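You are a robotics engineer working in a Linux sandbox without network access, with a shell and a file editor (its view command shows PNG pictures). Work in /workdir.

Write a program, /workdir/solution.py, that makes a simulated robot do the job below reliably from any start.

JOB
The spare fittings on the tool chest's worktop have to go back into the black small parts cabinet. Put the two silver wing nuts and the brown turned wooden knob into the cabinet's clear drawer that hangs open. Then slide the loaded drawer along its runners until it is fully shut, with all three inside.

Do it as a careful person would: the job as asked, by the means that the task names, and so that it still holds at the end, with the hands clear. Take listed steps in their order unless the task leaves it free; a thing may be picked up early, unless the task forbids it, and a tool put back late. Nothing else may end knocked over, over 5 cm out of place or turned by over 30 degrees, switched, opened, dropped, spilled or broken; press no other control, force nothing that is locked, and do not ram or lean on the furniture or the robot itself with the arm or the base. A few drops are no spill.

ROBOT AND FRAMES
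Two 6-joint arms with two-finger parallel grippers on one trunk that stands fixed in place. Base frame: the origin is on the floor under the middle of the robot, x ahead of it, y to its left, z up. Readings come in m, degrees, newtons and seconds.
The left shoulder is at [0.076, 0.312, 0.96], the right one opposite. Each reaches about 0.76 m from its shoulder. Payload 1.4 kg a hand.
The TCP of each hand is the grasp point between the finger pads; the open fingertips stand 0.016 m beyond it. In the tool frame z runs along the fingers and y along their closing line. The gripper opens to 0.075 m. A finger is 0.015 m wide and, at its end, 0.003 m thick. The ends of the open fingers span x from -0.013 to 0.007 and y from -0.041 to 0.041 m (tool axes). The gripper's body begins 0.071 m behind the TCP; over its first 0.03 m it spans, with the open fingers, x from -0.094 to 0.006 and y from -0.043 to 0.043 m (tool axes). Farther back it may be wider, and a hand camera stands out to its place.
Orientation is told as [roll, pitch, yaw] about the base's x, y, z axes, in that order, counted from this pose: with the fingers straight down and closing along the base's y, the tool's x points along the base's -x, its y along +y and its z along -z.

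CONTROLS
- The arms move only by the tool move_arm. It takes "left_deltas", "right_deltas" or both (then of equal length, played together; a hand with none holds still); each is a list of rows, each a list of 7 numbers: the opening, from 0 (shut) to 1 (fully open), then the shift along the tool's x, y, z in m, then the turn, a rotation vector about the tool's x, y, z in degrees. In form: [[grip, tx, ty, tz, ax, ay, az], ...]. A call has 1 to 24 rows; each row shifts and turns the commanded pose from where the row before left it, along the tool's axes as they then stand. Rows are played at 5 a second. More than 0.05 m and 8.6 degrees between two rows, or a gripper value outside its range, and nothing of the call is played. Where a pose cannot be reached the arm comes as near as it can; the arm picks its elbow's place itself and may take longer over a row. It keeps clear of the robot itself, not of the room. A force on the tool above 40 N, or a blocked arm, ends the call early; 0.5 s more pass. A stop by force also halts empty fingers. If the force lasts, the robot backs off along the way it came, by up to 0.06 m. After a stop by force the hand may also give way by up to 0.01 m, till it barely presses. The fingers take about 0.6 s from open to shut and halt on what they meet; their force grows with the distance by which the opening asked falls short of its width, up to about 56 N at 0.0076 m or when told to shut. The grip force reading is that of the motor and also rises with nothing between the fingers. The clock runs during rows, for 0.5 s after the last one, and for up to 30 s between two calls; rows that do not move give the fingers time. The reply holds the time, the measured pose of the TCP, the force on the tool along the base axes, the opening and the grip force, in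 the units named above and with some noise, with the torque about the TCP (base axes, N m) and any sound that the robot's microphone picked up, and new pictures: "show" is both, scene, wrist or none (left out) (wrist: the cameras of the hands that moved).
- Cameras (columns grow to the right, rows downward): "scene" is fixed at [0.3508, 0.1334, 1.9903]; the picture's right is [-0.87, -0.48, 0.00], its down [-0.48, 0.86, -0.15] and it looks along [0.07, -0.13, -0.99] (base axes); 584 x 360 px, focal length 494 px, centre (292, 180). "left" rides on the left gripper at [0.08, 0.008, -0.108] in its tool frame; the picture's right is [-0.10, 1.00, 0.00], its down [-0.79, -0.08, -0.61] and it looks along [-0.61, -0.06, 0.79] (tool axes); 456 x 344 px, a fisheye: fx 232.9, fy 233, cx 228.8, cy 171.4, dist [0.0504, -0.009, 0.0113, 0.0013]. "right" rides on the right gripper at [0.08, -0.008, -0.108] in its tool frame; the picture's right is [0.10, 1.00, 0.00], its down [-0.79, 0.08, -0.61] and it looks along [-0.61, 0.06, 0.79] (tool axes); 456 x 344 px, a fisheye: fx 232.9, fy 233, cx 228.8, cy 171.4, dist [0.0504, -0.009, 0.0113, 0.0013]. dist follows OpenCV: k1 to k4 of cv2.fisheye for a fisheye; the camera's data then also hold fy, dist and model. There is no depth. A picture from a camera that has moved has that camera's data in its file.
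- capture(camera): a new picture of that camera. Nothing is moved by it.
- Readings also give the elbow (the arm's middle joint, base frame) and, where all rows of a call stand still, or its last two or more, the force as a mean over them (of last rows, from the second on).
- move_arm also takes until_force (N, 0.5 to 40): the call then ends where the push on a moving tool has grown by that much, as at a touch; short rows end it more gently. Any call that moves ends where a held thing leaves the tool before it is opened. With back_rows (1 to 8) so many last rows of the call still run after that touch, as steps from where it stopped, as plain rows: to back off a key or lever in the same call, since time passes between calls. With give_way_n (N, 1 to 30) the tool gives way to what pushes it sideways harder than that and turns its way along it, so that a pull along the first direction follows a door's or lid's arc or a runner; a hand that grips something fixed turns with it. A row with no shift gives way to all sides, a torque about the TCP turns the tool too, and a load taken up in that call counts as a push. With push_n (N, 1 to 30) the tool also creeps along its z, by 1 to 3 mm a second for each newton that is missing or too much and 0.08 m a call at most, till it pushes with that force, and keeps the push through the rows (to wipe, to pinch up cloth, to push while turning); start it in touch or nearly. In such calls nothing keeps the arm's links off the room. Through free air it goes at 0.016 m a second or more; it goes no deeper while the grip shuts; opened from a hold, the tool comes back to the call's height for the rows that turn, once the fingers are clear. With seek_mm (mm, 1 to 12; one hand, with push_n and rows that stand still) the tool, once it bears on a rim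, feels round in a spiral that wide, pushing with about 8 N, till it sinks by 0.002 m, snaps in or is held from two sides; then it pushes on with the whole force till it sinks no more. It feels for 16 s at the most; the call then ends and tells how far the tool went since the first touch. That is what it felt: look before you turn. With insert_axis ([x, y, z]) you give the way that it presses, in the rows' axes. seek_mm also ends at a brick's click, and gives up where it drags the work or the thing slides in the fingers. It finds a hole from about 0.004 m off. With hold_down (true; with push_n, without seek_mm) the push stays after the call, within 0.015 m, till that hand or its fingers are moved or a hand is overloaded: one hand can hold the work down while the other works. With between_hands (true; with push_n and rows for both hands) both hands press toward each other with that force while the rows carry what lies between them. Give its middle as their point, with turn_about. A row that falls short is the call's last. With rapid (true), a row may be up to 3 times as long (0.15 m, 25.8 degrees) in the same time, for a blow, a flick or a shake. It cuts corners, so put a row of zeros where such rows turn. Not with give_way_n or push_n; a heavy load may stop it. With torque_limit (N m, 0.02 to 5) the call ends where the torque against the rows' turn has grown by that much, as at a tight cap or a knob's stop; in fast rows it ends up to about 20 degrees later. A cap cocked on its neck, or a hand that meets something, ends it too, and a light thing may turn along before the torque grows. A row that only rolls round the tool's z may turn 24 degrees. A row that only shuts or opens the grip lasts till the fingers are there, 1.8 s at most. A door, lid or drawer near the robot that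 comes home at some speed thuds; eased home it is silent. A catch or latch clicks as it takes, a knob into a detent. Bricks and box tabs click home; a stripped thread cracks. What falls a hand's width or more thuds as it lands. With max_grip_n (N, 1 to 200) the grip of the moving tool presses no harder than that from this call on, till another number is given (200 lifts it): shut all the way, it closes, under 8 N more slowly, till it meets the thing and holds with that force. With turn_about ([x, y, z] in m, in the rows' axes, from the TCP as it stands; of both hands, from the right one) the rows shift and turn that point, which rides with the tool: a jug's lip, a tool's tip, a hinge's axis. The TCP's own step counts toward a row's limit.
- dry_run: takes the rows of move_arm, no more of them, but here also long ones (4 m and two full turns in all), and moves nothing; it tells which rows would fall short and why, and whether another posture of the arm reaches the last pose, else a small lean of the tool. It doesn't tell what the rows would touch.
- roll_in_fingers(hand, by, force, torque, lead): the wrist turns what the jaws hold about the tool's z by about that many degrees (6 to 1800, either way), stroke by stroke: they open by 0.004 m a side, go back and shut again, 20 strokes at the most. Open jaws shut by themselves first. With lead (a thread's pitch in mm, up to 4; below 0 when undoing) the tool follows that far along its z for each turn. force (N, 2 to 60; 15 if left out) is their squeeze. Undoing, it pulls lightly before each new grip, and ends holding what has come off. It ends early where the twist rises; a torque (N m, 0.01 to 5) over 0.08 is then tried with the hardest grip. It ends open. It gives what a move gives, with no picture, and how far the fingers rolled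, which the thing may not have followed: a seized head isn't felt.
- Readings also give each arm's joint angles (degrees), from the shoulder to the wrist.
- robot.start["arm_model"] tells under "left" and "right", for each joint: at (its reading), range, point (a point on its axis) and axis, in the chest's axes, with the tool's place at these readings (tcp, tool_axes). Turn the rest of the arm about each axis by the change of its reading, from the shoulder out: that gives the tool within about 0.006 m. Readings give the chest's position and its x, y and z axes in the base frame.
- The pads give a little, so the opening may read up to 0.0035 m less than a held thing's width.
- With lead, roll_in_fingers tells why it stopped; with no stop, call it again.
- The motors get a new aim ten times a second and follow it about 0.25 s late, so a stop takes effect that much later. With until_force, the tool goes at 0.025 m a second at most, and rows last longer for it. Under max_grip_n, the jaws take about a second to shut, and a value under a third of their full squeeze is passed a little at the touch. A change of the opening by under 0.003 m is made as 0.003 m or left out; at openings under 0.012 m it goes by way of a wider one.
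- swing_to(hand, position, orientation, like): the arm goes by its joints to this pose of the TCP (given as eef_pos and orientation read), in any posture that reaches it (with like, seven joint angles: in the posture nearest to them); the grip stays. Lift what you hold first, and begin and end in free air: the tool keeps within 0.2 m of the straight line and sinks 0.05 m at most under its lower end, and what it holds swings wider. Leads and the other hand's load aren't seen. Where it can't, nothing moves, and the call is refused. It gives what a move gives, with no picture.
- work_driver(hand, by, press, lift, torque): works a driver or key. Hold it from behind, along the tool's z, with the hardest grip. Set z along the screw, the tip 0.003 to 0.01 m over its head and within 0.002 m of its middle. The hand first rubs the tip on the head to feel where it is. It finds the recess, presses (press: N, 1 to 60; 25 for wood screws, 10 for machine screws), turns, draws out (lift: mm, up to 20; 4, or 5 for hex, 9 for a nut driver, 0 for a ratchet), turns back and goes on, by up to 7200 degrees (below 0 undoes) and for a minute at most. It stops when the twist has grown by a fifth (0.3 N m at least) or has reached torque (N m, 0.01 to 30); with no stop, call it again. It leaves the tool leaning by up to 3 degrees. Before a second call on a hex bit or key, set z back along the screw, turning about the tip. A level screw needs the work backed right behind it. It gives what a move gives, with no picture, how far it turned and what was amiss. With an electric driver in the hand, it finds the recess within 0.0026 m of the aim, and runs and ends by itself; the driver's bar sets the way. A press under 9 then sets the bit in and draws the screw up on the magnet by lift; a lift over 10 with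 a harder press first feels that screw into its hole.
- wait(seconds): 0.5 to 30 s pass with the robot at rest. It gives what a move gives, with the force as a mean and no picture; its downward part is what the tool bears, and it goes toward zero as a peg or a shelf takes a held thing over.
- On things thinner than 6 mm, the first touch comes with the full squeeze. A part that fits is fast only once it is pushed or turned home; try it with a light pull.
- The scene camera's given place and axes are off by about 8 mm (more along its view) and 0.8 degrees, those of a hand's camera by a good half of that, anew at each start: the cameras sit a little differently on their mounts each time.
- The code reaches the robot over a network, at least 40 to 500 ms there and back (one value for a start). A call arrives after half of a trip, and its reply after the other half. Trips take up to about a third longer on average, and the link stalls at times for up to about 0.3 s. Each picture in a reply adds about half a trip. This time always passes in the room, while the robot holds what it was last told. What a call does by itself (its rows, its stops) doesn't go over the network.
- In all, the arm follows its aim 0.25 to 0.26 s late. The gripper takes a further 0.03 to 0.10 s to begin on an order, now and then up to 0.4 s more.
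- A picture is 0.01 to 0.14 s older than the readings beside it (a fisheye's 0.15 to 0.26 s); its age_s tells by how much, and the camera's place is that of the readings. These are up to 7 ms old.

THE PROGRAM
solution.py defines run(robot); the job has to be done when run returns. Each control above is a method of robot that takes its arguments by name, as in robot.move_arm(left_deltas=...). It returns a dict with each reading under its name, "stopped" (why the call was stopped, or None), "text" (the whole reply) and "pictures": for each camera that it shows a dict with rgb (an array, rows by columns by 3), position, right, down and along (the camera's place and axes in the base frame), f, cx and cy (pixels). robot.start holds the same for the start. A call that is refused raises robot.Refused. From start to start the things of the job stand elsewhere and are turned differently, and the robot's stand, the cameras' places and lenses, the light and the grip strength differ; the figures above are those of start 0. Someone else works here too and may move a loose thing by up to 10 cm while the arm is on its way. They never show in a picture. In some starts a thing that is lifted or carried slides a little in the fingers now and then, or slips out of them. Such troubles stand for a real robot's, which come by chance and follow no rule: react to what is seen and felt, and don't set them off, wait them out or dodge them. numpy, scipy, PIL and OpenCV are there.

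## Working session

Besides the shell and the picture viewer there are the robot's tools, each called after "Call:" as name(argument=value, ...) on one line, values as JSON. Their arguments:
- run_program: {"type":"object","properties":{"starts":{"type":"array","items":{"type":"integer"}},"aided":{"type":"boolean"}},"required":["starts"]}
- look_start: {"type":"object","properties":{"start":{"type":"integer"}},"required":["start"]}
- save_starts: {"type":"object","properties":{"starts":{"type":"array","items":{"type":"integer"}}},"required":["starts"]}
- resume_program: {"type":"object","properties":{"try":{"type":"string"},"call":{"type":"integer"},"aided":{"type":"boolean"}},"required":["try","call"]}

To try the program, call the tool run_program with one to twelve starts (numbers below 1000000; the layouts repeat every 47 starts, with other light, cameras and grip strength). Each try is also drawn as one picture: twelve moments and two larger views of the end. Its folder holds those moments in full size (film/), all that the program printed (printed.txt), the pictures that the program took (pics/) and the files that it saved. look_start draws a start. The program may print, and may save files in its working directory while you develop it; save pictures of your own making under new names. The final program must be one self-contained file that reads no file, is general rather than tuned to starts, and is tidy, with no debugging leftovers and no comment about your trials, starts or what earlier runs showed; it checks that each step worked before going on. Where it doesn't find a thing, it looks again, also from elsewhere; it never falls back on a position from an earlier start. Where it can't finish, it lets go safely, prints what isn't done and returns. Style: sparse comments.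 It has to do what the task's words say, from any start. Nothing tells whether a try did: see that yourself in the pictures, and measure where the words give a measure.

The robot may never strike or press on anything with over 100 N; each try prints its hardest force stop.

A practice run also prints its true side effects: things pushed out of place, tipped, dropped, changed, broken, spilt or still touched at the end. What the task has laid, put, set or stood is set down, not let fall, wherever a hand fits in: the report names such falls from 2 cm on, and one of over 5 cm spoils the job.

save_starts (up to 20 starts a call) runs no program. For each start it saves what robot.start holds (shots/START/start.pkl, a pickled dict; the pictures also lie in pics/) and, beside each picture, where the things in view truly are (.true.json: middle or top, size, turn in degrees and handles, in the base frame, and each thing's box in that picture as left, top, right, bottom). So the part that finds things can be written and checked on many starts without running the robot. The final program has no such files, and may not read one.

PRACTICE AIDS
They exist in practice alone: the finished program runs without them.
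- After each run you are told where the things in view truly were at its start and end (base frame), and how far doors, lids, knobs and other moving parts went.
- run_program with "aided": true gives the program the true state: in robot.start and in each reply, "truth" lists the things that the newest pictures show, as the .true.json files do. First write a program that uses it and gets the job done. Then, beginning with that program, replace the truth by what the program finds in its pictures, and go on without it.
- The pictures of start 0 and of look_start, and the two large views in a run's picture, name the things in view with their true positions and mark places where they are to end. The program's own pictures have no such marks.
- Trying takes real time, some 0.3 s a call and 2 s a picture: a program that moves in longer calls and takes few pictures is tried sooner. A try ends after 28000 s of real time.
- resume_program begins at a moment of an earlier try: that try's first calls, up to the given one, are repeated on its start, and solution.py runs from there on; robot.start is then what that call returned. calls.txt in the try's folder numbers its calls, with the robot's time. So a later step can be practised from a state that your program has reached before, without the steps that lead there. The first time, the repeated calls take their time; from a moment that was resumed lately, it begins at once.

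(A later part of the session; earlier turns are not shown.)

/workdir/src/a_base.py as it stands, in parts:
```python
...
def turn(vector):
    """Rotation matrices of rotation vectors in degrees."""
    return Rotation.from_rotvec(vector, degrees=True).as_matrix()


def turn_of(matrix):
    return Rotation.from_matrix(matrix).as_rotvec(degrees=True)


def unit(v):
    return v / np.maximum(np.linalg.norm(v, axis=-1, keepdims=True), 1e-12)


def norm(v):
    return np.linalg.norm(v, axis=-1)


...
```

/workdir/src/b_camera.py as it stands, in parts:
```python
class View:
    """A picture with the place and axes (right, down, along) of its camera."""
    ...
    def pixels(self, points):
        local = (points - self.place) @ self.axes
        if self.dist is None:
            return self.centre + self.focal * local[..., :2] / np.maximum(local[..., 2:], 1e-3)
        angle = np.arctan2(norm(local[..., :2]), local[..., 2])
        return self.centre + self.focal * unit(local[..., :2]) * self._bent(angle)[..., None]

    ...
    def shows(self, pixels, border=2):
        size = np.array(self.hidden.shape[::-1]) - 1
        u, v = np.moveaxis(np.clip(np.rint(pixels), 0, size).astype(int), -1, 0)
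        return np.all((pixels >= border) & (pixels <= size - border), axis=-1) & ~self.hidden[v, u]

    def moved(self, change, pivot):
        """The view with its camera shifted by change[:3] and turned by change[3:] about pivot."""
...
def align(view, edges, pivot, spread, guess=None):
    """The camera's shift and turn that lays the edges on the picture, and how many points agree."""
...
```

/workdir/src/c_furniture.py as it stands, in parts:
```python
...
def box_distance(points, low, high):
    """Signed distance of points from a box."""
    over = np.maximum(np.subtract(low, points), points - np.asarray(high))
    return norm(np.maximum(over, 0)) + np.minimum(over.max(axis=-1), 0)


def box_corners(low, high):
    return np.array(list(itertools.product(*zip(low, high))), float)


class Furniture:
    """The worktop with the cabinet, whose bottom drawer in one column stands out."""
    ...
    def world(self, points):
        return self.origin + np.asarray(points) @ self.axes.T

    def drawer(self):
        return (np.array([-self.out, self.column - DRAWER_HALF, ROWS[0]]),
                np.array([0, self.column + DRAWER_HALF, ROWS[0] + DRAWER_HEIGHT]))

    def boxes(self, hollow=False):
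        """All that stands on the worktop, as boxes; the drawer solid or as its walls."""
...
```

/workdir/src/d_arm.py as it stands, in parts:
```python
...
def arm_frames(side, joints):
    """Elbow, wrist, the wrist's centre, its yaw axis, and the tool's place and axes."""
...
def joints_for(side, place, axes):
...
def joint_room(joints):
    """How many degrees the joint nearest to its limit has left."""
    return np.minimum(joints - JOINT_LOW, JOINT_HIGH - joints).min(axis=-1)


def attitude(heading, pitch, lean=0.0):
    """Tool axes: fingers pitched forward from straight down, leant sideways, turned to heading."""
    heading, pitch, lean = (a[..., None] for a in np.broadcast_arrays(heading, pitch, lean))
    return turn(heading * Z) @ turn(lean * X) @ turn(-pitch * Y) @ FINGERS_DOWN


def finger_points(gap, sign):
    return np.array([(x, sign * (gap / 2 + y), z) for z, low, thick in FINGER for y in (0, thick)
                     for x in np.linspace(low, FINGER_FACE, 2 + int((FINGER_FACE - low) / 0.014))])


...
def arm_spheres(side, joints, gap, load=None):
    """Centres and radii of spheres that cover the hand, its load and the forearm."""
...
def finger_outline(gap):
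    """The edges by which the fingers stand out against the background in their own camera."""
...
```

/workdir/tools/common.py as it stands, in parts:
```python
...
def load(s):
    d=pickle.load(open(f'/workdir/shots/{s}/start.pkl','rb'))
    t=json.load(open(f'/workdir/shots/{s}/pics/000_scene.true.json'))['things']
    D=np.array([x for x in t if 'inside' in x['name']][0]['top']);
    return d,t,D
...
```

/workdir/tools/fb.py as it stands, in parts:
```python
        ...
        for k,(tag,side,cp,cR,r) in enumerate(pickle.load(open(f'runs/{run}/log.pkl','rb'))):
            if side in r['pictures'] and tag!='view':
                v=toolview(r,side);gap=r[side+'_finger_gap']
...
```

```bash
cd /workdir; cat > src/e_hand.py <<'E'
class Hand:
    """One arm. Its poses are true ones: the readings corrected by what its camera sees."""

    def __init__(self, robot, side):
        self.robot, self.side = robot, side
        self.opening = 1.0
        self.load = None
        self.mount = None
        self.error = np.zeros(6)
        self.sighted = None
        self.take(robot.start)
        self.aim = self.read

    def take(self, reply):
        angles = reply[f"{self.side}_orientation"]
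        self.read = (np.array(reply[f"{self.side}_eef_pos"]),
                     Rotation.from_euler("xyz", angles, degrees=True).as_matrix() @ FINGERS_DOWN)
        self.gap = reply[f"{self.side}_finger_gap"]
        self.force = np.array(reply[f"{self.side}_force"])
        return reply

    def arm_plane(self, place, axes):
        return turn(joints_for(self.side, place, axes)[0] * Z)

    def error_at(self, place, axes):
        return (self.error.reshape(2, 3) @ self.arm_plane(place, axes).T).ravel()

    @property
    def pose(self):
        error = self.error_at(*self.read)
        return self.read[0] + error[:3], turn(error[3:]) @ self.read[1]

    @property
    def joints(self):
        return joints_for(self.side, *self.pose)

    def as_read(self, place, axes):
        error = self.error_at(place, axes)
        return place - error[:3], turn(-error[3:]) @ axes

    def play(self, aims, **options):
        """Plays poses as the motors count them. False if a force stopped the arm."""
        for first in range(0, len(aims), 24):
            rows = []
            for place, axes in aims[first:first + 24]:
                shift, twist = (place - self.aim[0]) @ self.aim[1], turn_of(self.aim[1].T @ axes)
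                rows.append([self.opening, *shift.tolist(), *twist.tolist()])
                self.aim = place, axes
            reply = self.take(self.robot.move_arm(**{f"{self.side}_deltas": rows}, **options))
            if reply["stopped"]:
                self.aim = self.read
                return False
        return True

    def follow(self, path, step, **options):
        """Moves along path(share), easing in and out, by at most step per row."""
        shares = np.linspace(0, 1, 25)
        places, axes = (np.array(part) for part in zip(*map(path, shares)))
        twists = turn_of(axes[1:] @ np.swapaxes(axes[:-1], 1, 2))
        rows = np.cumsum([0, *np.maximum(norm(np.diff(places, axis=0)) / step, norm(twists) / 5.5) + 1e-6])
        count = int(1.25 * rows[-1]) + 2
        even = np.arange(1, count + 1) / count
        eased = even - np.sin(2 * np.pi * even) / (8 * np.pi)
        place, axes = self.as_read(*path(0))
        lead, twist = self.aim[0] - place, turn_of(self.aim[1] @ axes.T)
        aims = []
        for done, share in zip(even, np.interp(eased * rows[-1], rows, shares)):
            place, axes = self.as_read(*path(share))
            aims.append((place + (1 - done) * lead, turn((1 - done) * twist) @ axes))
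        return self.play(aims + aims[-1:], **options)

    def line(self, place, axes=None, step=0.015, **options):
        start, start_axes = self.pose
        twist = np.zeros(3) if axes is None else turn_of(axes @ start_axes.T)
        return self.follow(lambda s: (start + s * (place - start), turn(s * twist) @ start_axes), step, **options)

    def swing(self, joints, step=0.035):
        start = self.joints
        return self.follow(lambda s: arm_frames(self.side, start + s * (joints - start))[4:], step)

    def settle(self, place, axes, within=0.0015, tries=4):
        """Leads the aim beyond the goal until sag and friction are made up for."""
        place, axes = self.as_read(place, axes)
        for _ in range(tries):
            if norm(place - self.read[0]) < within:
                return True
            lead = self.aim[0] - self.read[0]
            lead *= min(1, 0.022 / norm(lead))
            twist = np.clip(turn_of(self.aim[1] @ self.read[1].T), -2, 2)
            aim = place + lead, turn(twist) @ axes
            if joint_room(joints_for(self.side, *aim)) < -2.5 or not self.play([aim, aim]):
                break
        return norm(place - self.read[0]) < within

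    def open_to(self, gap, rows=3):
        self.opening = float(np.clip(gap / FULL_GAP, 0, 1))
        self.play([self.aim] * rows)

    def look(self, furniture):
        """A picture from this hand, placed by the furniture's edges, which also corrects the pose."""
        view = View(self.take(self.robot.capture(camera=self.side))["pictures"][self.side])
        place, axes = self.read
        if self.mount is None:
            view.place, view.axes = (view.place - place) @ axes, axes.T @ view.axes
            change, agree = align(view, finger_outline(self.gap), view.place, [0.004] * 3 + [0.4] * 3)
            view = view.moved(change, view.place)
            if agree.mean() > 0.6:
                self.mount = view.place, view.axes
        else:
            view.place, view.axes = self.mount
        for points in (finger_points(self.gap, 1), finger_points(self.gap, -1), self.shell()):
            outline = cv2.convexHull(np.rint(view.pixels(points)).astype(np.int32))
            view.hidden = cv2.fillConvexPoly(view.hidden.astype(np.uint8), outline, 1) > 0
        view.place, view.axes = place + axes @ view.place, axes @ view.axes
        guess = self.error_at(place, axes)
        if self.sighted is None:
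            spread = [0.012] * 3 + [2.8] * 3
        else:
            near = norm(place - self.sighted[0]) < 0.08 and norm(turn_of(axes @ self.sighted[1].T)) < 15
            spread = [0.002] * 3 + [0.6] * 3 if near else [0.004] * 3 + [1.5] * 3
        edges = furniture.edges(view)
        change, agree = align(view, edges, place, spread, guess)
        shown = view.shows(view.moved(change, place).pixels(edges.points))
        self.sure = agree.sum() >= max(25, 0.35 * shown.sum())
        if self.sure:
            self.error = (change.reshape(2, 3) @ self.arm_plane(place, axes)).ravel()
            self.sighted = self.read
        return view.moved(self.error_at(place, axes), place)

    def shell(self):
        half = max(0.045, self.gap / 2 + 0.022)
        return np.vstack([box_corners((-0.09, -half, -0.09), (FINGER_FACE, half, -0.055)),
                          box_corners((-0.07, -0.03, -0.13), (-0.02, 0.03, -0.09))])


E
cat > src/f_plan.py <<'E'
PAD = np.array([-0.002, 0, 0.010])
TRUNK = (-0.2, -0.42, 0), (0.12, 0.42, 0.915)
RIGHT_BOUND = -0.42


class Part:
    """A loose thing: its kind, the middle of its body, and the heading of its long axis."""

    def __init__(self, kind, place, heading=0.0, upright=True, score=0.0):
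        self.kind, self.place, self.heading = kind, np.array(place, float), heading
        self.upright, self.score = upright, score

    def grips(self):
        """Ways to hold it: point, headings of the hand, opening, lowest fingertip, width, cost."""
        x, y = self.place[:2]
        if self.kind == "knob":
            around = np.arange(0, 360, 12.0)
            if self.upright:
                return [((x, y, TOP + 0.033), around, 0.038, 0.0275, 0.015, 0.0),
                        ((x, y, TOP + 0.012), around, 0.062, 0.003, 0.04, 0.8)]
            return [((x, y, TOP + 0.016), self.heading + np.array([-12, 0, 12, 168, 180, 192]), 0.062, 0.004, 0.04, 0.0)]
        across = np.array([-24, -12, 0, 12, 24, 156, 168, 180, 192, 204])
        along = np.array([78, 90, 102, 258, 270, 282])
        return [((x, y, TOP + 0.005), self.heading + across, 0.034, 0.002, 0.012, 0.0),
                ((x, y, TOP + 0.014), self.heading + along, 0.058, 0.003, 0.038, 3.0)]


class Grasp:
    def __init__(self, side, axes, place, gap, width, part, cost):
        self.side, self.axes, self.gap, self.width, self.cost = side, axes, gap, width, cost
        self.offset, self.heading = place - part.place, part.heading

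    def place(self, part, back=0.0):
        return part.place + self.offset + back * way_out(self.axes)


def way_out(axes):
    return unit(Z - axes[..., 2])


class Space:
    """What the arms have to keep clear of."""

    def __init__(self, furniture):
        self.furniture = furniture
        self.things = []

    def clearance(self, points, radii, but=None, hollow=False):
        local = self.furniture.local(points)
        gaps = [box_distance(local, *box) for box in self.furniture.boxes(hollow)]
        gaps += [box_distance(points, *TRUNK), points[..., 1] - RIGHT_BOUND]
        for thing in self.things:
            if thing is not but:
                tall = 0.04 if thing.kind == "knob" else 0.019
                half = {"knob": (0.018, 0.018), "nut": (0.018, 0.006), "other": (0.032, 0.012)}[thing.kind]
                local = (points - (*thing.place[:2], TOP)) @ turn(thing.heading * Z)
                gaps.append(box_distance(local, (-half[0], -half[1], 0), (*half, tall)))
        return (np.min(gaps, axis=0) - radii).min(axis=-1)

    def room(self, hand, joints):
        """The clearance of the arm and its load from everything, the worktop included."""
        points, radii = arm_spheres(hand.side, joints, max(hand.gap, hand.opening * FULL_GAP), hand.load)
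        room = np.minimum(self.clearance(points, radii), (points[..., 2] - radii).min(axis=-1) - TOP)
        if hand.load is not None:
            x, y, _ = np.moveaxis(self.furniture.local(arm_frames(hand.side, joints)[4]), -1, 0)
            room = np.minimum(room, 0.02 + np.min([x - NEAR, y - RIGHT, LEFT - y], axis=0))
        return room

    def route(self, hand, goal):
        """Joint positions by way of which the hand gets to the goal, or None."""
        start = hand.joints
        ends = self.room(hand, np.array([start, goal])) - 0.003

        def clear(*stops):
            path = np.vstack([np.linspace(a, b, 3 + int(np.abs(b - a).max() / 5)) for a, b in zip(stops, stops[1:])])
            places = arm_frames(hand.side, path)[4]
            need = np.minimum(ends[0] + 0.2 * norm(places - places[0]), ends[1] + 0.2 * norm(places - places[-1]))
            return np.all(self.room(hand, path) >= np.minimum(need, 0.03))

        if clear(start, goal):
            return [goal]
        rng = np.random.default_rng(0)
        for shares in ([0.5], [0.1, 0.9]):
            shares = np.clip(shares + rng.normal(0, 0.2, (400, len(shares))), 0, 1)[..., None]
            stops = start + shares * (goal - start) + rng.normal((0, 15, 15, -8, 0, 0), (6, 14, 16, 14, 8, 10), (*shares.shape[:2], 6))
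            stops = stops[np.all((joint_room(stops) > 3) & (self.room(hand, stops) > 0.03), axis=1)]
            for via in sorted(stops, key=lambda s: norm(np.diff([start, *s, goal], axis=0) * (2, 2, 1, 1, 0.6, 0.4)).sum())[:80]:
                if clear(start, *via, goal):
                    return [*via, goal]
        return None

    def grasp(self, part, sides):
        """The best grasp on a part, or None."""
        best = None
        for side, (point, headings, gap, floor, width, base) in itertools.product(sides, part.grips()):
            heading, pitch, lean = (a.ravel() for a in np.meshgrid(headings, np.arange(-18, 43, 6.0), np.arange(-30, 31, 7.5)))
            axes = attitude(heading, pitch, lean)
            places = point - axes @ PAD
            tips = box_corners((-0.008, -gap / 2 - 0.003, 0.016), (FINGER_FACE, gap / 2 + 0.003, 0.016))
            places[:, 2] = np.maximum(places[:, 2], TOP + floor - (axes[:, 2] @ tips.T).min(axis=1))
            joints = np.stack([joints_for(side, places + back * way_out(axes), axes) for back in (0, 0.02, 0.045)], 1)
            slack = joint_room(joints).min(axis=1)
            skew = np.abs((heading - part.heading + 45) % 90 - 45) * (part.kind == "nut" or not part.upright)
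            cost = (base + (lean / 12) ** 2 + (skew / 18) ** 2 + (np.maximum(np.abs(pitch - 8) - 12, 0) / 22) ** 2
                    + (np.maximum(14 - slack, 0) / 10) ** 2 + (joints[:, 0, 4] / 70) ** 2 + (joints[:, 0, 5] / 160) ** 2
                    + (joints[:, 0, 0] / 70) ** 2)
            order = [i for i in np.argsort(cost) if slack[i] > 3]
            for first in range(0, len(order), 40):
                rows = order[first:first + 40]
                if best is not None and cost[rows[0]] > best.cost:
                    break
                points, radii = arm_spheres(side, joints[rows], gap)
                room = self.clearance(points, radii, but=part).min(axis=1)
                above = np.where(norm(points[:, 0] - point) > 0.05, points[:, 0, :, 2] - radii - TOP, 1).min(axis=1)
                total = cost[rows] + (np.maximum(0.018 - room, 0) / 0.006) ** 2 + (np.maximum(0.016 - above, 0) / 0.004) ** 2
                k = total.argmin()
                if best is None or total[k] < best.cost:
                    best = Grasp(side, axes[rows[k]], places[rows[k]], gap, width, part, total[k])
                    best.room = room[k]
        return best

    def release(self, hand, gap):
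        """The lowest pose that has the load inside the drawer, and a pose above it, or None."""
        furniture = self.furniture
        low, high = furniture.drawer()
        depth, across, height, pitch, swing = (a.ravel() for a in np.meshgrid(
            (0.04, 0.05, 0.06), (-0.02, -0.01, 0, 0.01, 0.02), np.arange(-0.05, 0.011, 0.005),
            np.arange(42, 85, 2.0), (0, 8, 16)))
        places = furniture.world(np.column_stack([low[0] + depth, furniture.column + across, high[2] + height]))
        out = places - ARM_BASE * (1, SIDES[hand.side], 1)
        axes = attitude(np.degrees(np.arctan2(out[:, 1], out[:, 0])) + SIDES[hand.side] * swing, pitch)
        joints = joints_for(hand.side, places, axes)
        loads = furniture.local(places + axes @ hand.load[:3])
        inside = np.minimum(loads[:, 0] - low[0], DRAWER_HALF - np.abs(loads[:, 1] - furniture.column))
        cost = loads[:, 2] + 0.3 * np.abs(across)
        order = [i for i in np.argsort(cost) if joint_room(joints[i]) > 8 and inside[i] > hand.load[3] + 0.018]
        for first in range(0, len(order), 60):
            rows = order[first:first + 60]
            room = self.clearance(*arm_spheres(hand.side, joints[rows], gap), hollow=True)
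            for i in np.array(rows)[room > 0.009]:
                for more in np.arange(0, 25, 2.0):
                    tilted = turn(-more * axes[i][:, 1]) @ axes[i]
                    place = places[i].copy()
                    place[2] = TOP + high[2] + 0.028 + hand.load[3] - (tilted @ hand.load[:3])[2]
                    above = joints_for(hand.side, place, tilted)
                    if joint_room(above) > 8:
                        return joints[i], above
        return None

    def push(self, side):
        """Poses that take the shut fingertips from before the open drawer to its shut place."""
        furniture, best = self.furniture, None
        shut = Furniture(*furniture.origin[:2], turn_of(furniture.axes)[2])
        shut.column, shut.out = furniture.column, 0.0
        for across, pitch, heading in itertools.product((-0.03, 0, 0.03), (78, 82, 86, 90), np.arange(-30, 31, 5.0)):
            axes = furniture.axes @ attitude(heading, pitch)
            tip = np.array([0, furniture.column + SIDES[side] * across, ROWS[0] + LIP_HEIGHT + 0.032])
            place = furniture.world(tip) - 0.016 * axes[:, 2]
            ends = place - np.outer((-0.006, furniture.out + 0.04), furniture.axes[:, 0])
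            joints = joints_for(side, ends, np.array([axes, axes]))
            points, radii = arm_spheres(side, joints_for(side, place, axes), 0.0)
            behind = norm(points - place) > 0.03
            room = Space(shut).clearance(points[behind], radii[behind])
            cost = (np.maximum(22 - joint_room(joints).min(), 0) / 6) ** 2 + (heading / 20) ** 2 + (np.maximum(0.016 - room, 0) / 0.004) ** 2
            if joint_room(joints).min() > 3 and (best is None or cost < best[0]):
                best = cost, place, axes
        return best


E
cat > dev/job_aided.py <<'E'
import pickle
np.set_printoptions(precision=4,suppress=True,linewidth=200)
LOG=[]
def truth_parts(T):
    out=[]
    for t in T:
        if t['name']=='wing nut': out.append(Part('nut',(*t['centre'][:2],TOP+0.005),t['yaw']))
        elif 'knob' in t['name']: out.append(Part('knob',(*t['centre'][:2],TOP+0.012)))
        elif t['name']=='eraser': out.append(Part('other',t['centre'],t['yaw']))
    return out
class Spy:
    def __init__(s,robot): s.robot=robot;s.start=robot.start;s.tag=''
    def __getattr__(s,n):
        def f(**k):
            r=getattr(s.robot,n)(**k);s.last=r;LOG.append((s.tag,n,k,dict(r)))
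            if r['stopped']: print('STOPPED',r['stopped'])
            return r
        return f
def park_joints(side):
    return joints_for(side,np.array([0.22,0.45,1.05]),attitude(45,12)) if side=='left' else joints_for(side,np.array([0.28,-0.3,1.03]),attitude(0,12))
def run(robot):
    robot=Spy(robot)
    try: work(robot)
    finally: pickle.dump(LOG,open('log.pkl','wb'))
def work(robot):
    T=robot.start['truth'];D=[t for t in T if 'inside' in t['name']][0]['top']
    F=Furniture(D[0]+0.051,D[1]+0.129,0);F.column=COLUMNS[0];S=Space(F);S.things=truth_parts(T)
    H={s:Hand(robot,s) for s in SIDES}
    def say(tag,h,goal=None):
        print(f"{robot.last['time_s']:6.1f} {tag:8s} {h.side[0]} p",h.pose[0],'miss',None if goal is None else np.round((h.pose[0]-goal)*1000,1),'lead',np.round((h.aim[0]-h.read[0])*1000,1),'err',np.round(h.error[:3]*1000,1),np.round(h.error[3:],1),'gap',h.gap,'F',h.force)
    def go(h,q):
        r=S.route(h,q);assert r is not None
        for k in r: h.swing(k)
    def look(h,tag):
        robot.tag=tag;v=h.look(F);robot.tag='';return v
    for h in H.values():
        p,R=h.pose
        if p[2]<1: h.line(np.array([min(p[0],0.33),p[1],0.99]),attitude(0,12),step=0.03)
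        h.swing(park_joints(h.side))
    robot.tag='scene';robot.capture(camera='scene');robot.tag=''
    for h in H.values():
        sg=SIDES[h.side]
        go(h,joints_for(h.side,F.world((-0.3,sg*0.13,0.2)),attitude(-sg*20,38)));look(h,'survey');say('survey',h);go(h,park_joints(h.side))
    while True:
        todo=[(S.grasp(p,SIDES),p) for p in S.things if p.kind!='other']
        if not todo: break
        g,part=min(todo,key=lambda t:t[0].cost);h=H[g.side];print(part.kind,part.place,part.heading,'cost',g.cost,'room',g.room,'w',g.width,joints_for(h.side,g.place(part),g.axes))
        if g.room<0.003: S.things.remove(part);continue
        h.opening=g.gap/FULL_GAP
        back=max(b for b in (0.045,0.06,0.075,0.09) if joint_room(joints_for(h.side,g.place(part,b),g.axes))>3)
        go(h,joints_for(h.side,g.place(part,back),g.axes));look(h,'pre '+part.kind);say('pre',h,g.place(part,back))
        h.line(g.place(part,0.024),g.axes);h.settle(g.place(part,0.024),g.axes,0.003,2);look(h,'near '+part.kind);say('near',h,g.place(part,0.024))
        h.line(g.place(part),g.axes,step=0.008);say('at',h,g.place(part));h.settle(g.place(part),g.axes);look(h,'at '+part.kind);say('at',h,g.place(part))
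        h.open_to(0,5);say('shut',h,g.place(part))
        h.load=(*((part.place+0.004*Z-g.place(part))@g.axes),0.021);S.things.remove(part)
        h.line(g.place(part,back));look(h,'lift '+part.kind);say('lift',h)
        rel,above=S.release(h,g.width+0.018)
        go(h,above);look(h,'over '+part.kind);say('over',h,arm_frames(h.side,above)[4])
        h.swing(rel,0.012);say('in',h,arm_frames(h.side,rel)[4]);h.settle(*arm_frames(h.side,rel)[4:],0.003,2);look(h,'in '+part.kind);say('in',h,arm_frames(h.side,rel)[4])
        h.open_to(g.width+0.018,4);h.load=None;look(h,'let '+part.kind)
        h.swing(above,0.02);say('out',h,arm_frames(h.side,above)[4])
        go(h,park_joints(h.side));robot.tag='scene';robot.capture(camera='scene');robot.tag=''
    (c,place,axes),side=min(((S.push(s),s) for s in SIDES if S.push(s)),key=lambda t:t[0][0]);h=H[side];h.opening=0.
    print('push',c,place,joints_for(side,place,axes))
    x=F.axes[:,0]
    go(h,joints_for(side,place-(F.out+0.035)*x,axes));look(h,'front');say('front',h)
    h.line(place-0.02*x,axes,step=0.01);say('push',h,place);look(h,'push');say('push',h,place)
    for k in range(12):
        h.play([(h.aim[0]+0.0015*x,h.aim[1]),(h.aim[0]+0.003*x,h.aim[1])],until_force=25);say('push',h,place)
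        if h.force[0]<-22: break
    look(h,'home');F.out=0
    h.line(place-0.05*x+0.01*Z,axes);say('back',h)
    go(h,joints_for(side,place-0.16*x+0.02*Z,turn(20*axes[:,1])@axes));look(h,'check')
    go(h,park_joints(side));robot.tag='scene';robot.capture(camera='scene')
E
cat src/[a-f]_*.py dev/job_aided.py > solution.py
cat > tools/fake2.py <<'E'
import sys,pickle,json,os,time
sys.path.insert(0,'/workdir')
import numpy as np
import solution as S
from scipy.spatial.transform import Rotation
class Fake:
    Refused=RuntimeError
    def __init__(s,n):
        s.start=pickle.load(open(f'/workdir/shots/{n}/start.pkl','rb'));s.start['truth']=json.load(open(f'/workdir/shots/{n}/pics/000_scene.true.json'))['things']
        s.r=dict(s.start);s.t=0
    def move_arm(s,**k):
        for side in ('left','right'):
            if side+'_deltas' in k:
                p=np.array(s.r[side+'_eef_pos']);R=Rotation.from_euler('xyz',s.r[side+'_orientation'],degrees=True).as_matrix()@S.FINGERS_DOWN
                for row in k[side+'_deltas']:
                    assert np.linalg.norm(row[1:4])<0.05 and np.linalg.norm(row[4:])<8.6,row
                    p=p+R@row[1:4];R=R@S.turn(row[4:]);s.t+=0.2
                    assert S.joint_room(S.joints_for(side,p,R))>-3,(p,S.joints_for(side,p,R))
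                s.r[side+'_eef_pos']=p;s.r[side+'_orientation']=Rotation.from_matrix(R@S.FINGERS_DOWN).as_euler('xyz',degrees=True);s.r[side+'_finger_gap']=row[0]*0.075
        s.t+=0.7;s.r['time_s']=s.t
        return dict(s.r,pictures={})
    def capture(s,**k): return dict(s.r,pictures={})
S.Hand.look=lambda s,F:None
os.chdir('/tmp')
for n in sys.argv[1:]:
    t=time.time();f=Fake(int(n));S.run(f);print('DONE',n,f.t,time.time()-t)
E
python3 tools/fake2.py 1 0 11 17 2>&1 | cut -c1-170 | grep -v "^ *[0-9.]* [a-z]* *[lr] p"
```

```text
/workdir/solution.py:401: UserWarning: Gimbal lock detected. Setting third angle to zero since it is not possible to uniquely determine all angles.
  reply = self.take(self.robot.move_arm(**{f"{self.side}_deltas": rows}, **options))
nut [0.399 0.164 0.875] -3.0 cost 0.1006741630012413 room 0.04537028840441663 w 0.012 [-20.7442  63.8775  78.7773  69.3837   1.8256 -17.6531]
nut [0.387 0.    0.875] 31.0 cost 0.3732806522266238 room 0.10943091385394797 w 0.012 [42.4216 51.8508 59.6998 70.382  -2.3596 11.1783]
knob [ 0.577 -0.07   0.882] 0.0 cost 0.6809802618427396 room 0.01927746003672647 w 0.015 [25.6488 45.996  49.4202 51.3528 -7.9726 11.1143]
push 0.7924314517653797 [ 0.7525 -0.0431  0.983 ] [ 21.9003  27.8741  40.7978 -12.9237  -6.9003   0.    ]
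DONE 1 146.5000000000003 4.410725831985474
knob [0.562 0.149 0.882] 0.0 cost 0.09092252378748984 room 0.03203187424335699 w 0.015 [-16.2491  44.2451  42.4553  67.9846  -3.1446   7.088 ]
nut [0.471 0.19  0.875] 103.0 cost 0.21689752332959292 room 0.09586262399539759 w 0.012 [-15.505   55.0293  64.6122  74.6249 -10.5275  60.961 ]
nut [0.357 0.074 0.875] 71.0 cost 0.5147960281538563 room 0.11650280359694891 w 0.012 [-37.9091  66.2503  81.6757  70.6341 -11.3436  70.6994]
push 0.0 [ 0.702 -0.009  0.983] [-33.012   29.746   44.4371 -14.6911  33.012   -0.    ]
DONE 0 165.39999999999947 5.708220958709717
nut [ 0.455 -0.103  0.875] 70.0 cost 0.2317262189428294 room 0.09901538393502864 w 0.012 [ 26.8978  51.8086  59.4743  73.5126   8.1674 -42.4711]
nut [0.57  0.042 0.875] -77.0 cost 1.2472718013187856 room 0.028506250264722584 w 0.012 [-22.4027  39.0947  41.635   59.4538 -24.7039  50.7855]
knob [ 0.688 -0.132  0.882] 0.0 cost 3.8621787077541105 room 0.017531264808588815 w 0.04 [13.1865 28.2988 25.3516 48.8576  1.9843 19.7762]
push 0.7924314517653797 [ 0.7525 -0.0431  0.983 ] [ 21.9003  27.8741  40.7978 -12.9237  -6.9003   0.    ]
DONE 11 150.8000000000002 4.793228387832642
Traceback (most recent call last):
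  File "/workdir/tools/fake2.py", line 26, in <module>
    t=time.time();f=Fake(int(n));S.run(f);print('DONE',n,f.t,time.time()-t)
                                 ~~~~~^^^
  File "/workdir/solution.py", line 679, in run
    try: work(robot)
         ~~~~^^^^^^^
  File "/workdir/solution.py", line 695, in work
    h.swing(park_joints(h.side))
    ~~~~~~~^^^^^^^^^^^^^^^^^^^^^
  File "/workdir/solution.py", line 431, in swing
    return self.follow(lambda s: arm_frames(self.side, start + s * (joints - start))[4:], step)
           ~~~~~~~~~~~^^^^^^^^^^^^^^^^^^^^^^^^^^^^^^^^^^^^^^^^^^^^^^^^^^^^^^^^^^^^^^^^^^^^^^^^^
  File "/workdir/solution.py", line 422, in follow
    return self.play(aims + aims[-1:], **options)
           ~~~~~~~~~^^^^^^^^^^^^^^^^^^^^^^^^^^^^^
  File "/workdir/solution.py", line 401, in play
    reply = self.take(self.robot.move_arm(**{f"{self.side}_deltas": rows}, **options))
                      ~~~~~~~~~~~~~~~~~~~^^^^^^^^^^^^^^^^^^^^^^^^^^^^^^^^^^^^^^^^^^^^
  File "/workdir/solution.py", line 671, in f
    r=getattr(s.robot,n)(**k);s.last=r;LOG.append((s.tag,n,k,dict(r)))
  File "/workdir/tools/fake2.py", line 18, in move_arm
    assert S.joint_room(S.joints_for(side,p,R))>-3,(p,S.joints_for(side,p,R))
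           ^^^^^^^^^^^^^^^^^^^^^^^^^^^^^^^^^^^^^^^
AssertionError: (array([0.2358, 0.4607, 1.0347]), array([ 36.6317,  89.1857,  77.4093, 101.0703,  -0.0525,  33.4048]))
```

```bash
cd /workdir && wc -l src/*.py dev/job_aided.py tools/*.py && cat src/a_base.py src/b_camera.py src/c_furniture.py
```

```text
   33 src/a_base.py
  151 src/b_camera.py
   73 src/c_furniture.py
   95 src/d_arm.py
  135 src/e_hand.py
  169 src/f_plan.py
   74 dev/job_aided.py
   26 tools/avg.py
   49 tools/bundle.py
   21 tools/common.py
   10 tools/crop.py
   10 tools/fake.py
   26 tools/fake2.py
   40 tools/fb.py
   24 tools/fing.py
   31 tools/fit1.py
   24 tools/fitdims.py
   20 tools/grip1.py
   31 tools/kin.py
   10 tools/mont.py
   35 tools/plan0.py
   10 tools/sheet.py
   18 tools/t1.py
    7 tools/zoom.py
 1122 total
"""Puts two wing nuts and a wooden knob into the open drawer of a parts cabinet and shuts it."""
import itertools

import cv2
import numpy as np
from scipy import ndimage
from scipy.spatial.transform import Rotation

X, Y, Z = np.eye(3)
FINGERS_DOWN = np.diag([-1.0, 1.0, -1.0])


def turn(vector):
    """Rotation matrices of rotation vectors in degrees."""
    return Rotation.from_rotvec(vector, degrees=True).as_matrix()


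def turn_of(matrix):
    return Rotation.from_matrix(matrix).as_rotvec(degrees=True)


def unit(v):
    return v / np.maximum(np.linalg.norm(v, axis=-1, keepdims=True), 1e-12)


def norm(v):
    return np.linalg.norm(v, axis=-1)


def dot(a, b):
    return np.sum(a * b, axis=-1)


class View:
    """A picture with the place and axes (right, down, along) of its camera."""

    def __init__(self, picture):
        self.rgb = picture["rgb"]
        self.place = np.array(picture["position"], float)
        axes = np.column_stack([picture[k] for k in ("right", "down", "along")])
        self.axes = Rotation.from_matrix(axes).as_matrix()
        self.focal = np.array([picture["f"], picture.get("fy", picture["f"])])
        self.centre = np.array([picture["cx"], picture["cy"]]) - 0.5
        self.dist = picture["dist"] if picture.get("model") == "fisheye" else None
        self.hidden = np.zeros(self.rgb.shape[:2], bool)
        logs = np.log(self.rgb.astype(np.float32) + 12)
        self.light = logs.mean(axis=2)
        self.warmth = cv2.GaussianBlur(logs[..., 0] - logs[..., 2], (0, 0), 0.8)

    def _bent(self, angle):
        return angle * np.polyval([*self.dist[::-1], 1.0], angle**2)

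    def pixels(self, points):
        local = (points - self.place) @ self.axes
        if self.dist is None:
            return self.centre + self.focal * local[..., :2] / np.maximum(local[..., 2:], 1e-3)
        angle = np.arctan2(norm(local[..., :2]), local[..., 2])
        return self.centre + self.focal * unit(local[..., :2]) * self._bent(angle)[..., None]

    def rays(self, pixels):
        flat = (pixels - self.centre) / self.focal
        if self.dist is None:
            angle = np.arctan(norm(flat))
        else:
            table = np.linspace(0, 1.5, 300)
            angle = np.interp(norm(flat), self._bent(table), table)
        local = np.concatenate([unit(flat) * np.sin(angle)[..., None], np.cos(angle)[..., None]], -1)
        return local @ self.axes.T

    def on_level(self, pixels, height):
        rays = self.rays(np.asarray(pixels, float))
        return self.place + rays * ((height - self.place[2]) / np.minimum(rays[..., 2:], -1e-3))

    def shows(self, pixels, border=2):
        size = np.array(self.hidden.shape[::-1]) - 1
        u, v = np.moveaxis(np.clip(np.rint(pixels), 0, size).astype(int), -1, 0)
        return np.all((pixels >= border) & (pixels <= size - border), axis=-1) & ~self.hidden[v, u]

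    def moved(self, change, pivot):
        """The view with its camera shifted by change[:3] and turned by change[3:] about pivot."""
        view = object.__new__(View)
        rotation = turn(change[3:])
        view.__dict__.update(self.__dict__, axes=rotation @ self.axes,
                             place=pivot + rotation @ (self.place - pivot) + change[:3])
        return view


def sample(image, pixels):
    flat = np.reshape(pixels, (-1, 2))
    values = ndimage.map_coordinates(image, flat.T[::-1], order=1, mode="nearest")
    return values.reshape(np.shape(pixels)[:-1])


class Edges:
    """Points on straight edges, each with the side that is lighter or, if warm, more wood-coloured."""

    def __init__(self, lines, spacing):
        rows = []
        for start, end, side, warm in lines:
            start, end = np.array(start, float), np.array(end, float)
            count = max(1, round(norm(end - start) / spacing))
            for share in (np.arange(count) + 0.5) / count:
                rows.append([*(start + share * (end - start)), *unit(end - start), *side, warm])
        rows = np.array(rows)
        self.points, self.along, self.side = rows[:, :3], rows[:, 3:6], rows[:, 6:9]
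        self.warm = rows[:, 9] > 0

    def placed(self, origin, axes, keep=slice(None)):
        edges = object.__new__(Edges)
        edges.points = origin + self.points[keep] @ axes.T
        edges.along, edges.side = self.along[keep] @ axes.T, self.side[keep] @ axes.T
        edges.warm = self.warm[keep]
        return edges

    def project(self, view):
        pixels = view.pixels(self.points)
        along = unit(view.pixels(self.points + 1e-3 * self.along) - pixels)
        normal = np.stack([-along[:, 1], along[:, 0]], -1)
        side = view.pixels(self.points + 1e-3 * self.side) - pixels
        return pixels, normal * np.sign(dot(normal, side))[:, None]

    def steps(self, view, pixels, normal, offsets):
        """How strongly (0 to 1) the picture steps the right way at offsets across each edge."""
        spots = pixels[:, None] + offsets[:, None] * normal[:, None]
        rise = np.empty(spots.shape[:2])
        for rows, image, gain in ((~self.warm, view.light, 1.0), (self.warm, view.warmth, 2.5)):
            half = 0.9 * normal[rows, None]
            rise[rows] = gain * (sample(image, spots[rows] + half) - sample(image, spots[rows] - half))
        rise = np.maximum(rise, 0) * view.shows(spots)
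        return rise / (rise + 0.25)


def best_guess(table, offsets, slopes, spread, rng):
    """The change, in units of spread, that lays most edge points on steps of the table."""
    rows = np.arange(len(table))[:, None]
    step = offsets[1] - offsets[0]
    slopes = slopes * spread
    guesses = np.vstack([np.zeros(len(spread)), rng.normal(size=(5000, len(spread)))])
    for slack in (3.0, 2.0, 1.3, 0.8, 0.5):
        wide = ndimage.maximum_filter1d(table, 2 * int(slack / step) + 1, axis=1)
        wide = ndimage.gaussian_filter1d(wide, slack / step / 2, axis=1)
        columns = np.clip(np.rint((slopes @ guesses.T - offsets[0]) / step), 0, len(offsets) - 1)
        scores = wide[rows, columns.astype(int)].sum(axis=0) - 0.7 * dot(guesses, guesses)
        best = guesses[np.argsort(-scores)[:15]]
        near = np.linalg.inv(slopes.T @ slopes / len(table) / (0.45 * slack) ** 2 + 2 * np.eye(len(spread)))
        jitter = rng.normal(size=(15, 100, len(spread))) @ np.linalg.cholesky(near).T
        guesses = np.vstack([best, (best[:, None] + jitter).reshape(-1, len(spread))])
    return best[0]


def align(view, edges, pivot, spread, guess=None):
    """The camera's shift and turn that lays the edges on the picture, and how many points agree."""
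    spread = np.array(spread, float)
    guess = np.zeros(6) if guess is None else guess
    change, agree = guess.copy(), np.zeros(len(edges.points), bool)
    for reach in (None, 4.0, 3.0, 2.0, 2.0):
        now = view.moved(change, pivot)
        pixels, normal = edges.project(now)
        slopes = np.stack([dot(view.moved(change + 1e-3 * d, pivot).pixels(edges.points) - pixels, normal)
                           for d in np.diag(spread)], -1) / (1e-3 * spread)
        if reach is None:
            offsets = np.arange(-45, 45.1, 0.5)
            shown = view.shows(pixels, -20)
            if shown.sum() < 10:
                break
            table = edges.steps(now, pixels, normal, offsets)
            change += spread * best_guess(table[shown], offsets, slopes[shown], spread,
                                          np.random.default_rng(0))
            continue
        offsets = np.arange(-reach, reach + 0.01, 0.2)
        table = edges.steps(now, pixels, normal, offsets)
        peak = table.argmax(axis=1)
        strength = table.max(axis=1) * ((peak > 0) & (peak < len(offsets) - 1))
        step = np.zeros(6)
        for _ in range(6):
            miss = offsets[peak] - slopes @ step
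            weight = 0.5 * strength**2 / (1 + (miss / (0.3 * reach)) ** 2) ** 2
            step = np.linalg.solve(slopes.T @ (weight[:, None] * slopes) + np.diag(spread**-2),
                                   slopes.T @ (weight * offsets[peak]) - (change - guess) / spread**2)
        change += step
        agree = (strength > 0.3) & (np.abs(miss) < 1.0)
    return change, agree


# The furniture's frame has its origin on the worktop under the middle of the cabinet's
# front, with x into the cabinet. Lengths are in m.
TOP, SLAB = 0.87, 0.035
NEAR, FAR, RIGHT, LEFT = -0.42, 0.166, -0.3, 0.3
CABINET_DEPTH, CABINET_HALF, CABINET_HEIGHT = 0.158, 0.1995, 0.3
COLUMNS, ROWS = (-0.129, 0.0, 0.129), (0.008, 0.154)
DRAWER_HALF, DRAWER_HEIGHT, DRAWER_TRAVEL, WALL = 0.0606, 0.136, 0.125, 0.003
LIP_OUT, LIP_HALF, LIP_HEIGHT = 0.014, 0.038, 0.073


def box_distance(points, low, high):
    """Signed distance of points from a box."""
    over = np.maximum(np.subtract(low, points), points - np.asarray(high))
    return norm(np.maximum(over, 0)) + np.minimum(over.max(axis=-1), 0)


def box_corners(low, high):
    return np.array(list(itertools.product(*zip(low, high))), float)


class Furniture:
    """The worktop with the cabinet, whose bottom drawer in one column stands out."""

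    def __init__(self, x, y, yaw):
        self.origin, self.axes = np.array([x, y, TOP]), turn(yaw * Z)
        self.column, self.out = None, DRAWER_TRAVEL

    def local(self, points):
        return (points - self.origin) @ self.axes

    def world(self, points):
        return self.origin + np.asarray(points) @ self.axes.T

    def drawer(self):
        return (np.array([-self.out, self.column - DRAWER_HALF, ROWS[0]]),
                np.array([0, self.column + DRAWER_HALF, ROWS[0] + DRAWER_HEIGHT]))

    def boxes(self, hollow=False):
        """All that stands on the worktop, as boxes; the drawer solid or as its walls."""
        boxes = [((0, -CABINET_HALF, 0), (CABINET_DEPTH, CABINET_HALF, CABINET_HEIGHT))]
        for y, z in itertools.product(COLUMNS, ROWS):
            x = -self.out if (y, z) == (self.column, ROWS[0]) else 0
            boxes.append(((x - LIP_OUT, y - LIP_HALF, z + LIP_HEIGHT - 0.003),
                          (x, y + LIP_HALF, z + LIP_HEIGHT + 0.003)))
        low, high = self.drawer()
        if not hollow:
            return boxes + [(low, high)]
        return boxes + [(low, (low[0] + WALL, *high[1:])), (low, (0, low[1] + WALL, high[2])),
                        ((low[0], high[1] - WALL, low[2]), high)]

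    def edges(self, view, spacing=0.012):
        """The edges of the worktop and the cabinet that a camera can see."""
        eye = self.local(view.place)
        half, high, deep = CABINET_HALF, CABINET_HEIGHT, CABINET_DEPTH
        front, side = -SLAB * (eye[0] < NEAR), -SLAB * (eye[1] < RIGHT)
        lines = [((NEAR, RIGHT, front), (NEAR, LEFT, front), X, 1),
                 ((NEAR, RIGHT, side), (0.1, RIGHT, side), Y, 1),
                 ((0, -half, 0), (0, half, 0), -X, 0)]
        for y, z in itertools.product(COLUMNS, ROWS):
            if (y, z) != (self.column, ROWS[0]):
                a, b, top = y - DRAWER_HALF, y + DRAWER_HALF, z + DRAWER_HEIGHT
                lines += [((0, a, z), (0, b, z), Z, 0), ((0, a, top), (0, b, top), -Z, 0),
                          ((0, a, z), (0, a, top), Y, 0), ((0, b, z), (0, b, top), -Y, 0)]
        x = deep * (eye[2] > high)
        lines.append(((x, -half, high), (x, half, high), X + Z, 0))
        for sign in (-1, 1):
            if sign * eye[1] < half:
                lines.append(((0, sign * half, 0), (0, sign * half, high), sign * Y, 0))
                if eye[2] > high:
                    lines.append(((0, sign * half, high), (deep, sign * half, high), sign * Y, 0))
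        return Edges(lines, spacing).placed(self.origin, self.axes)
```

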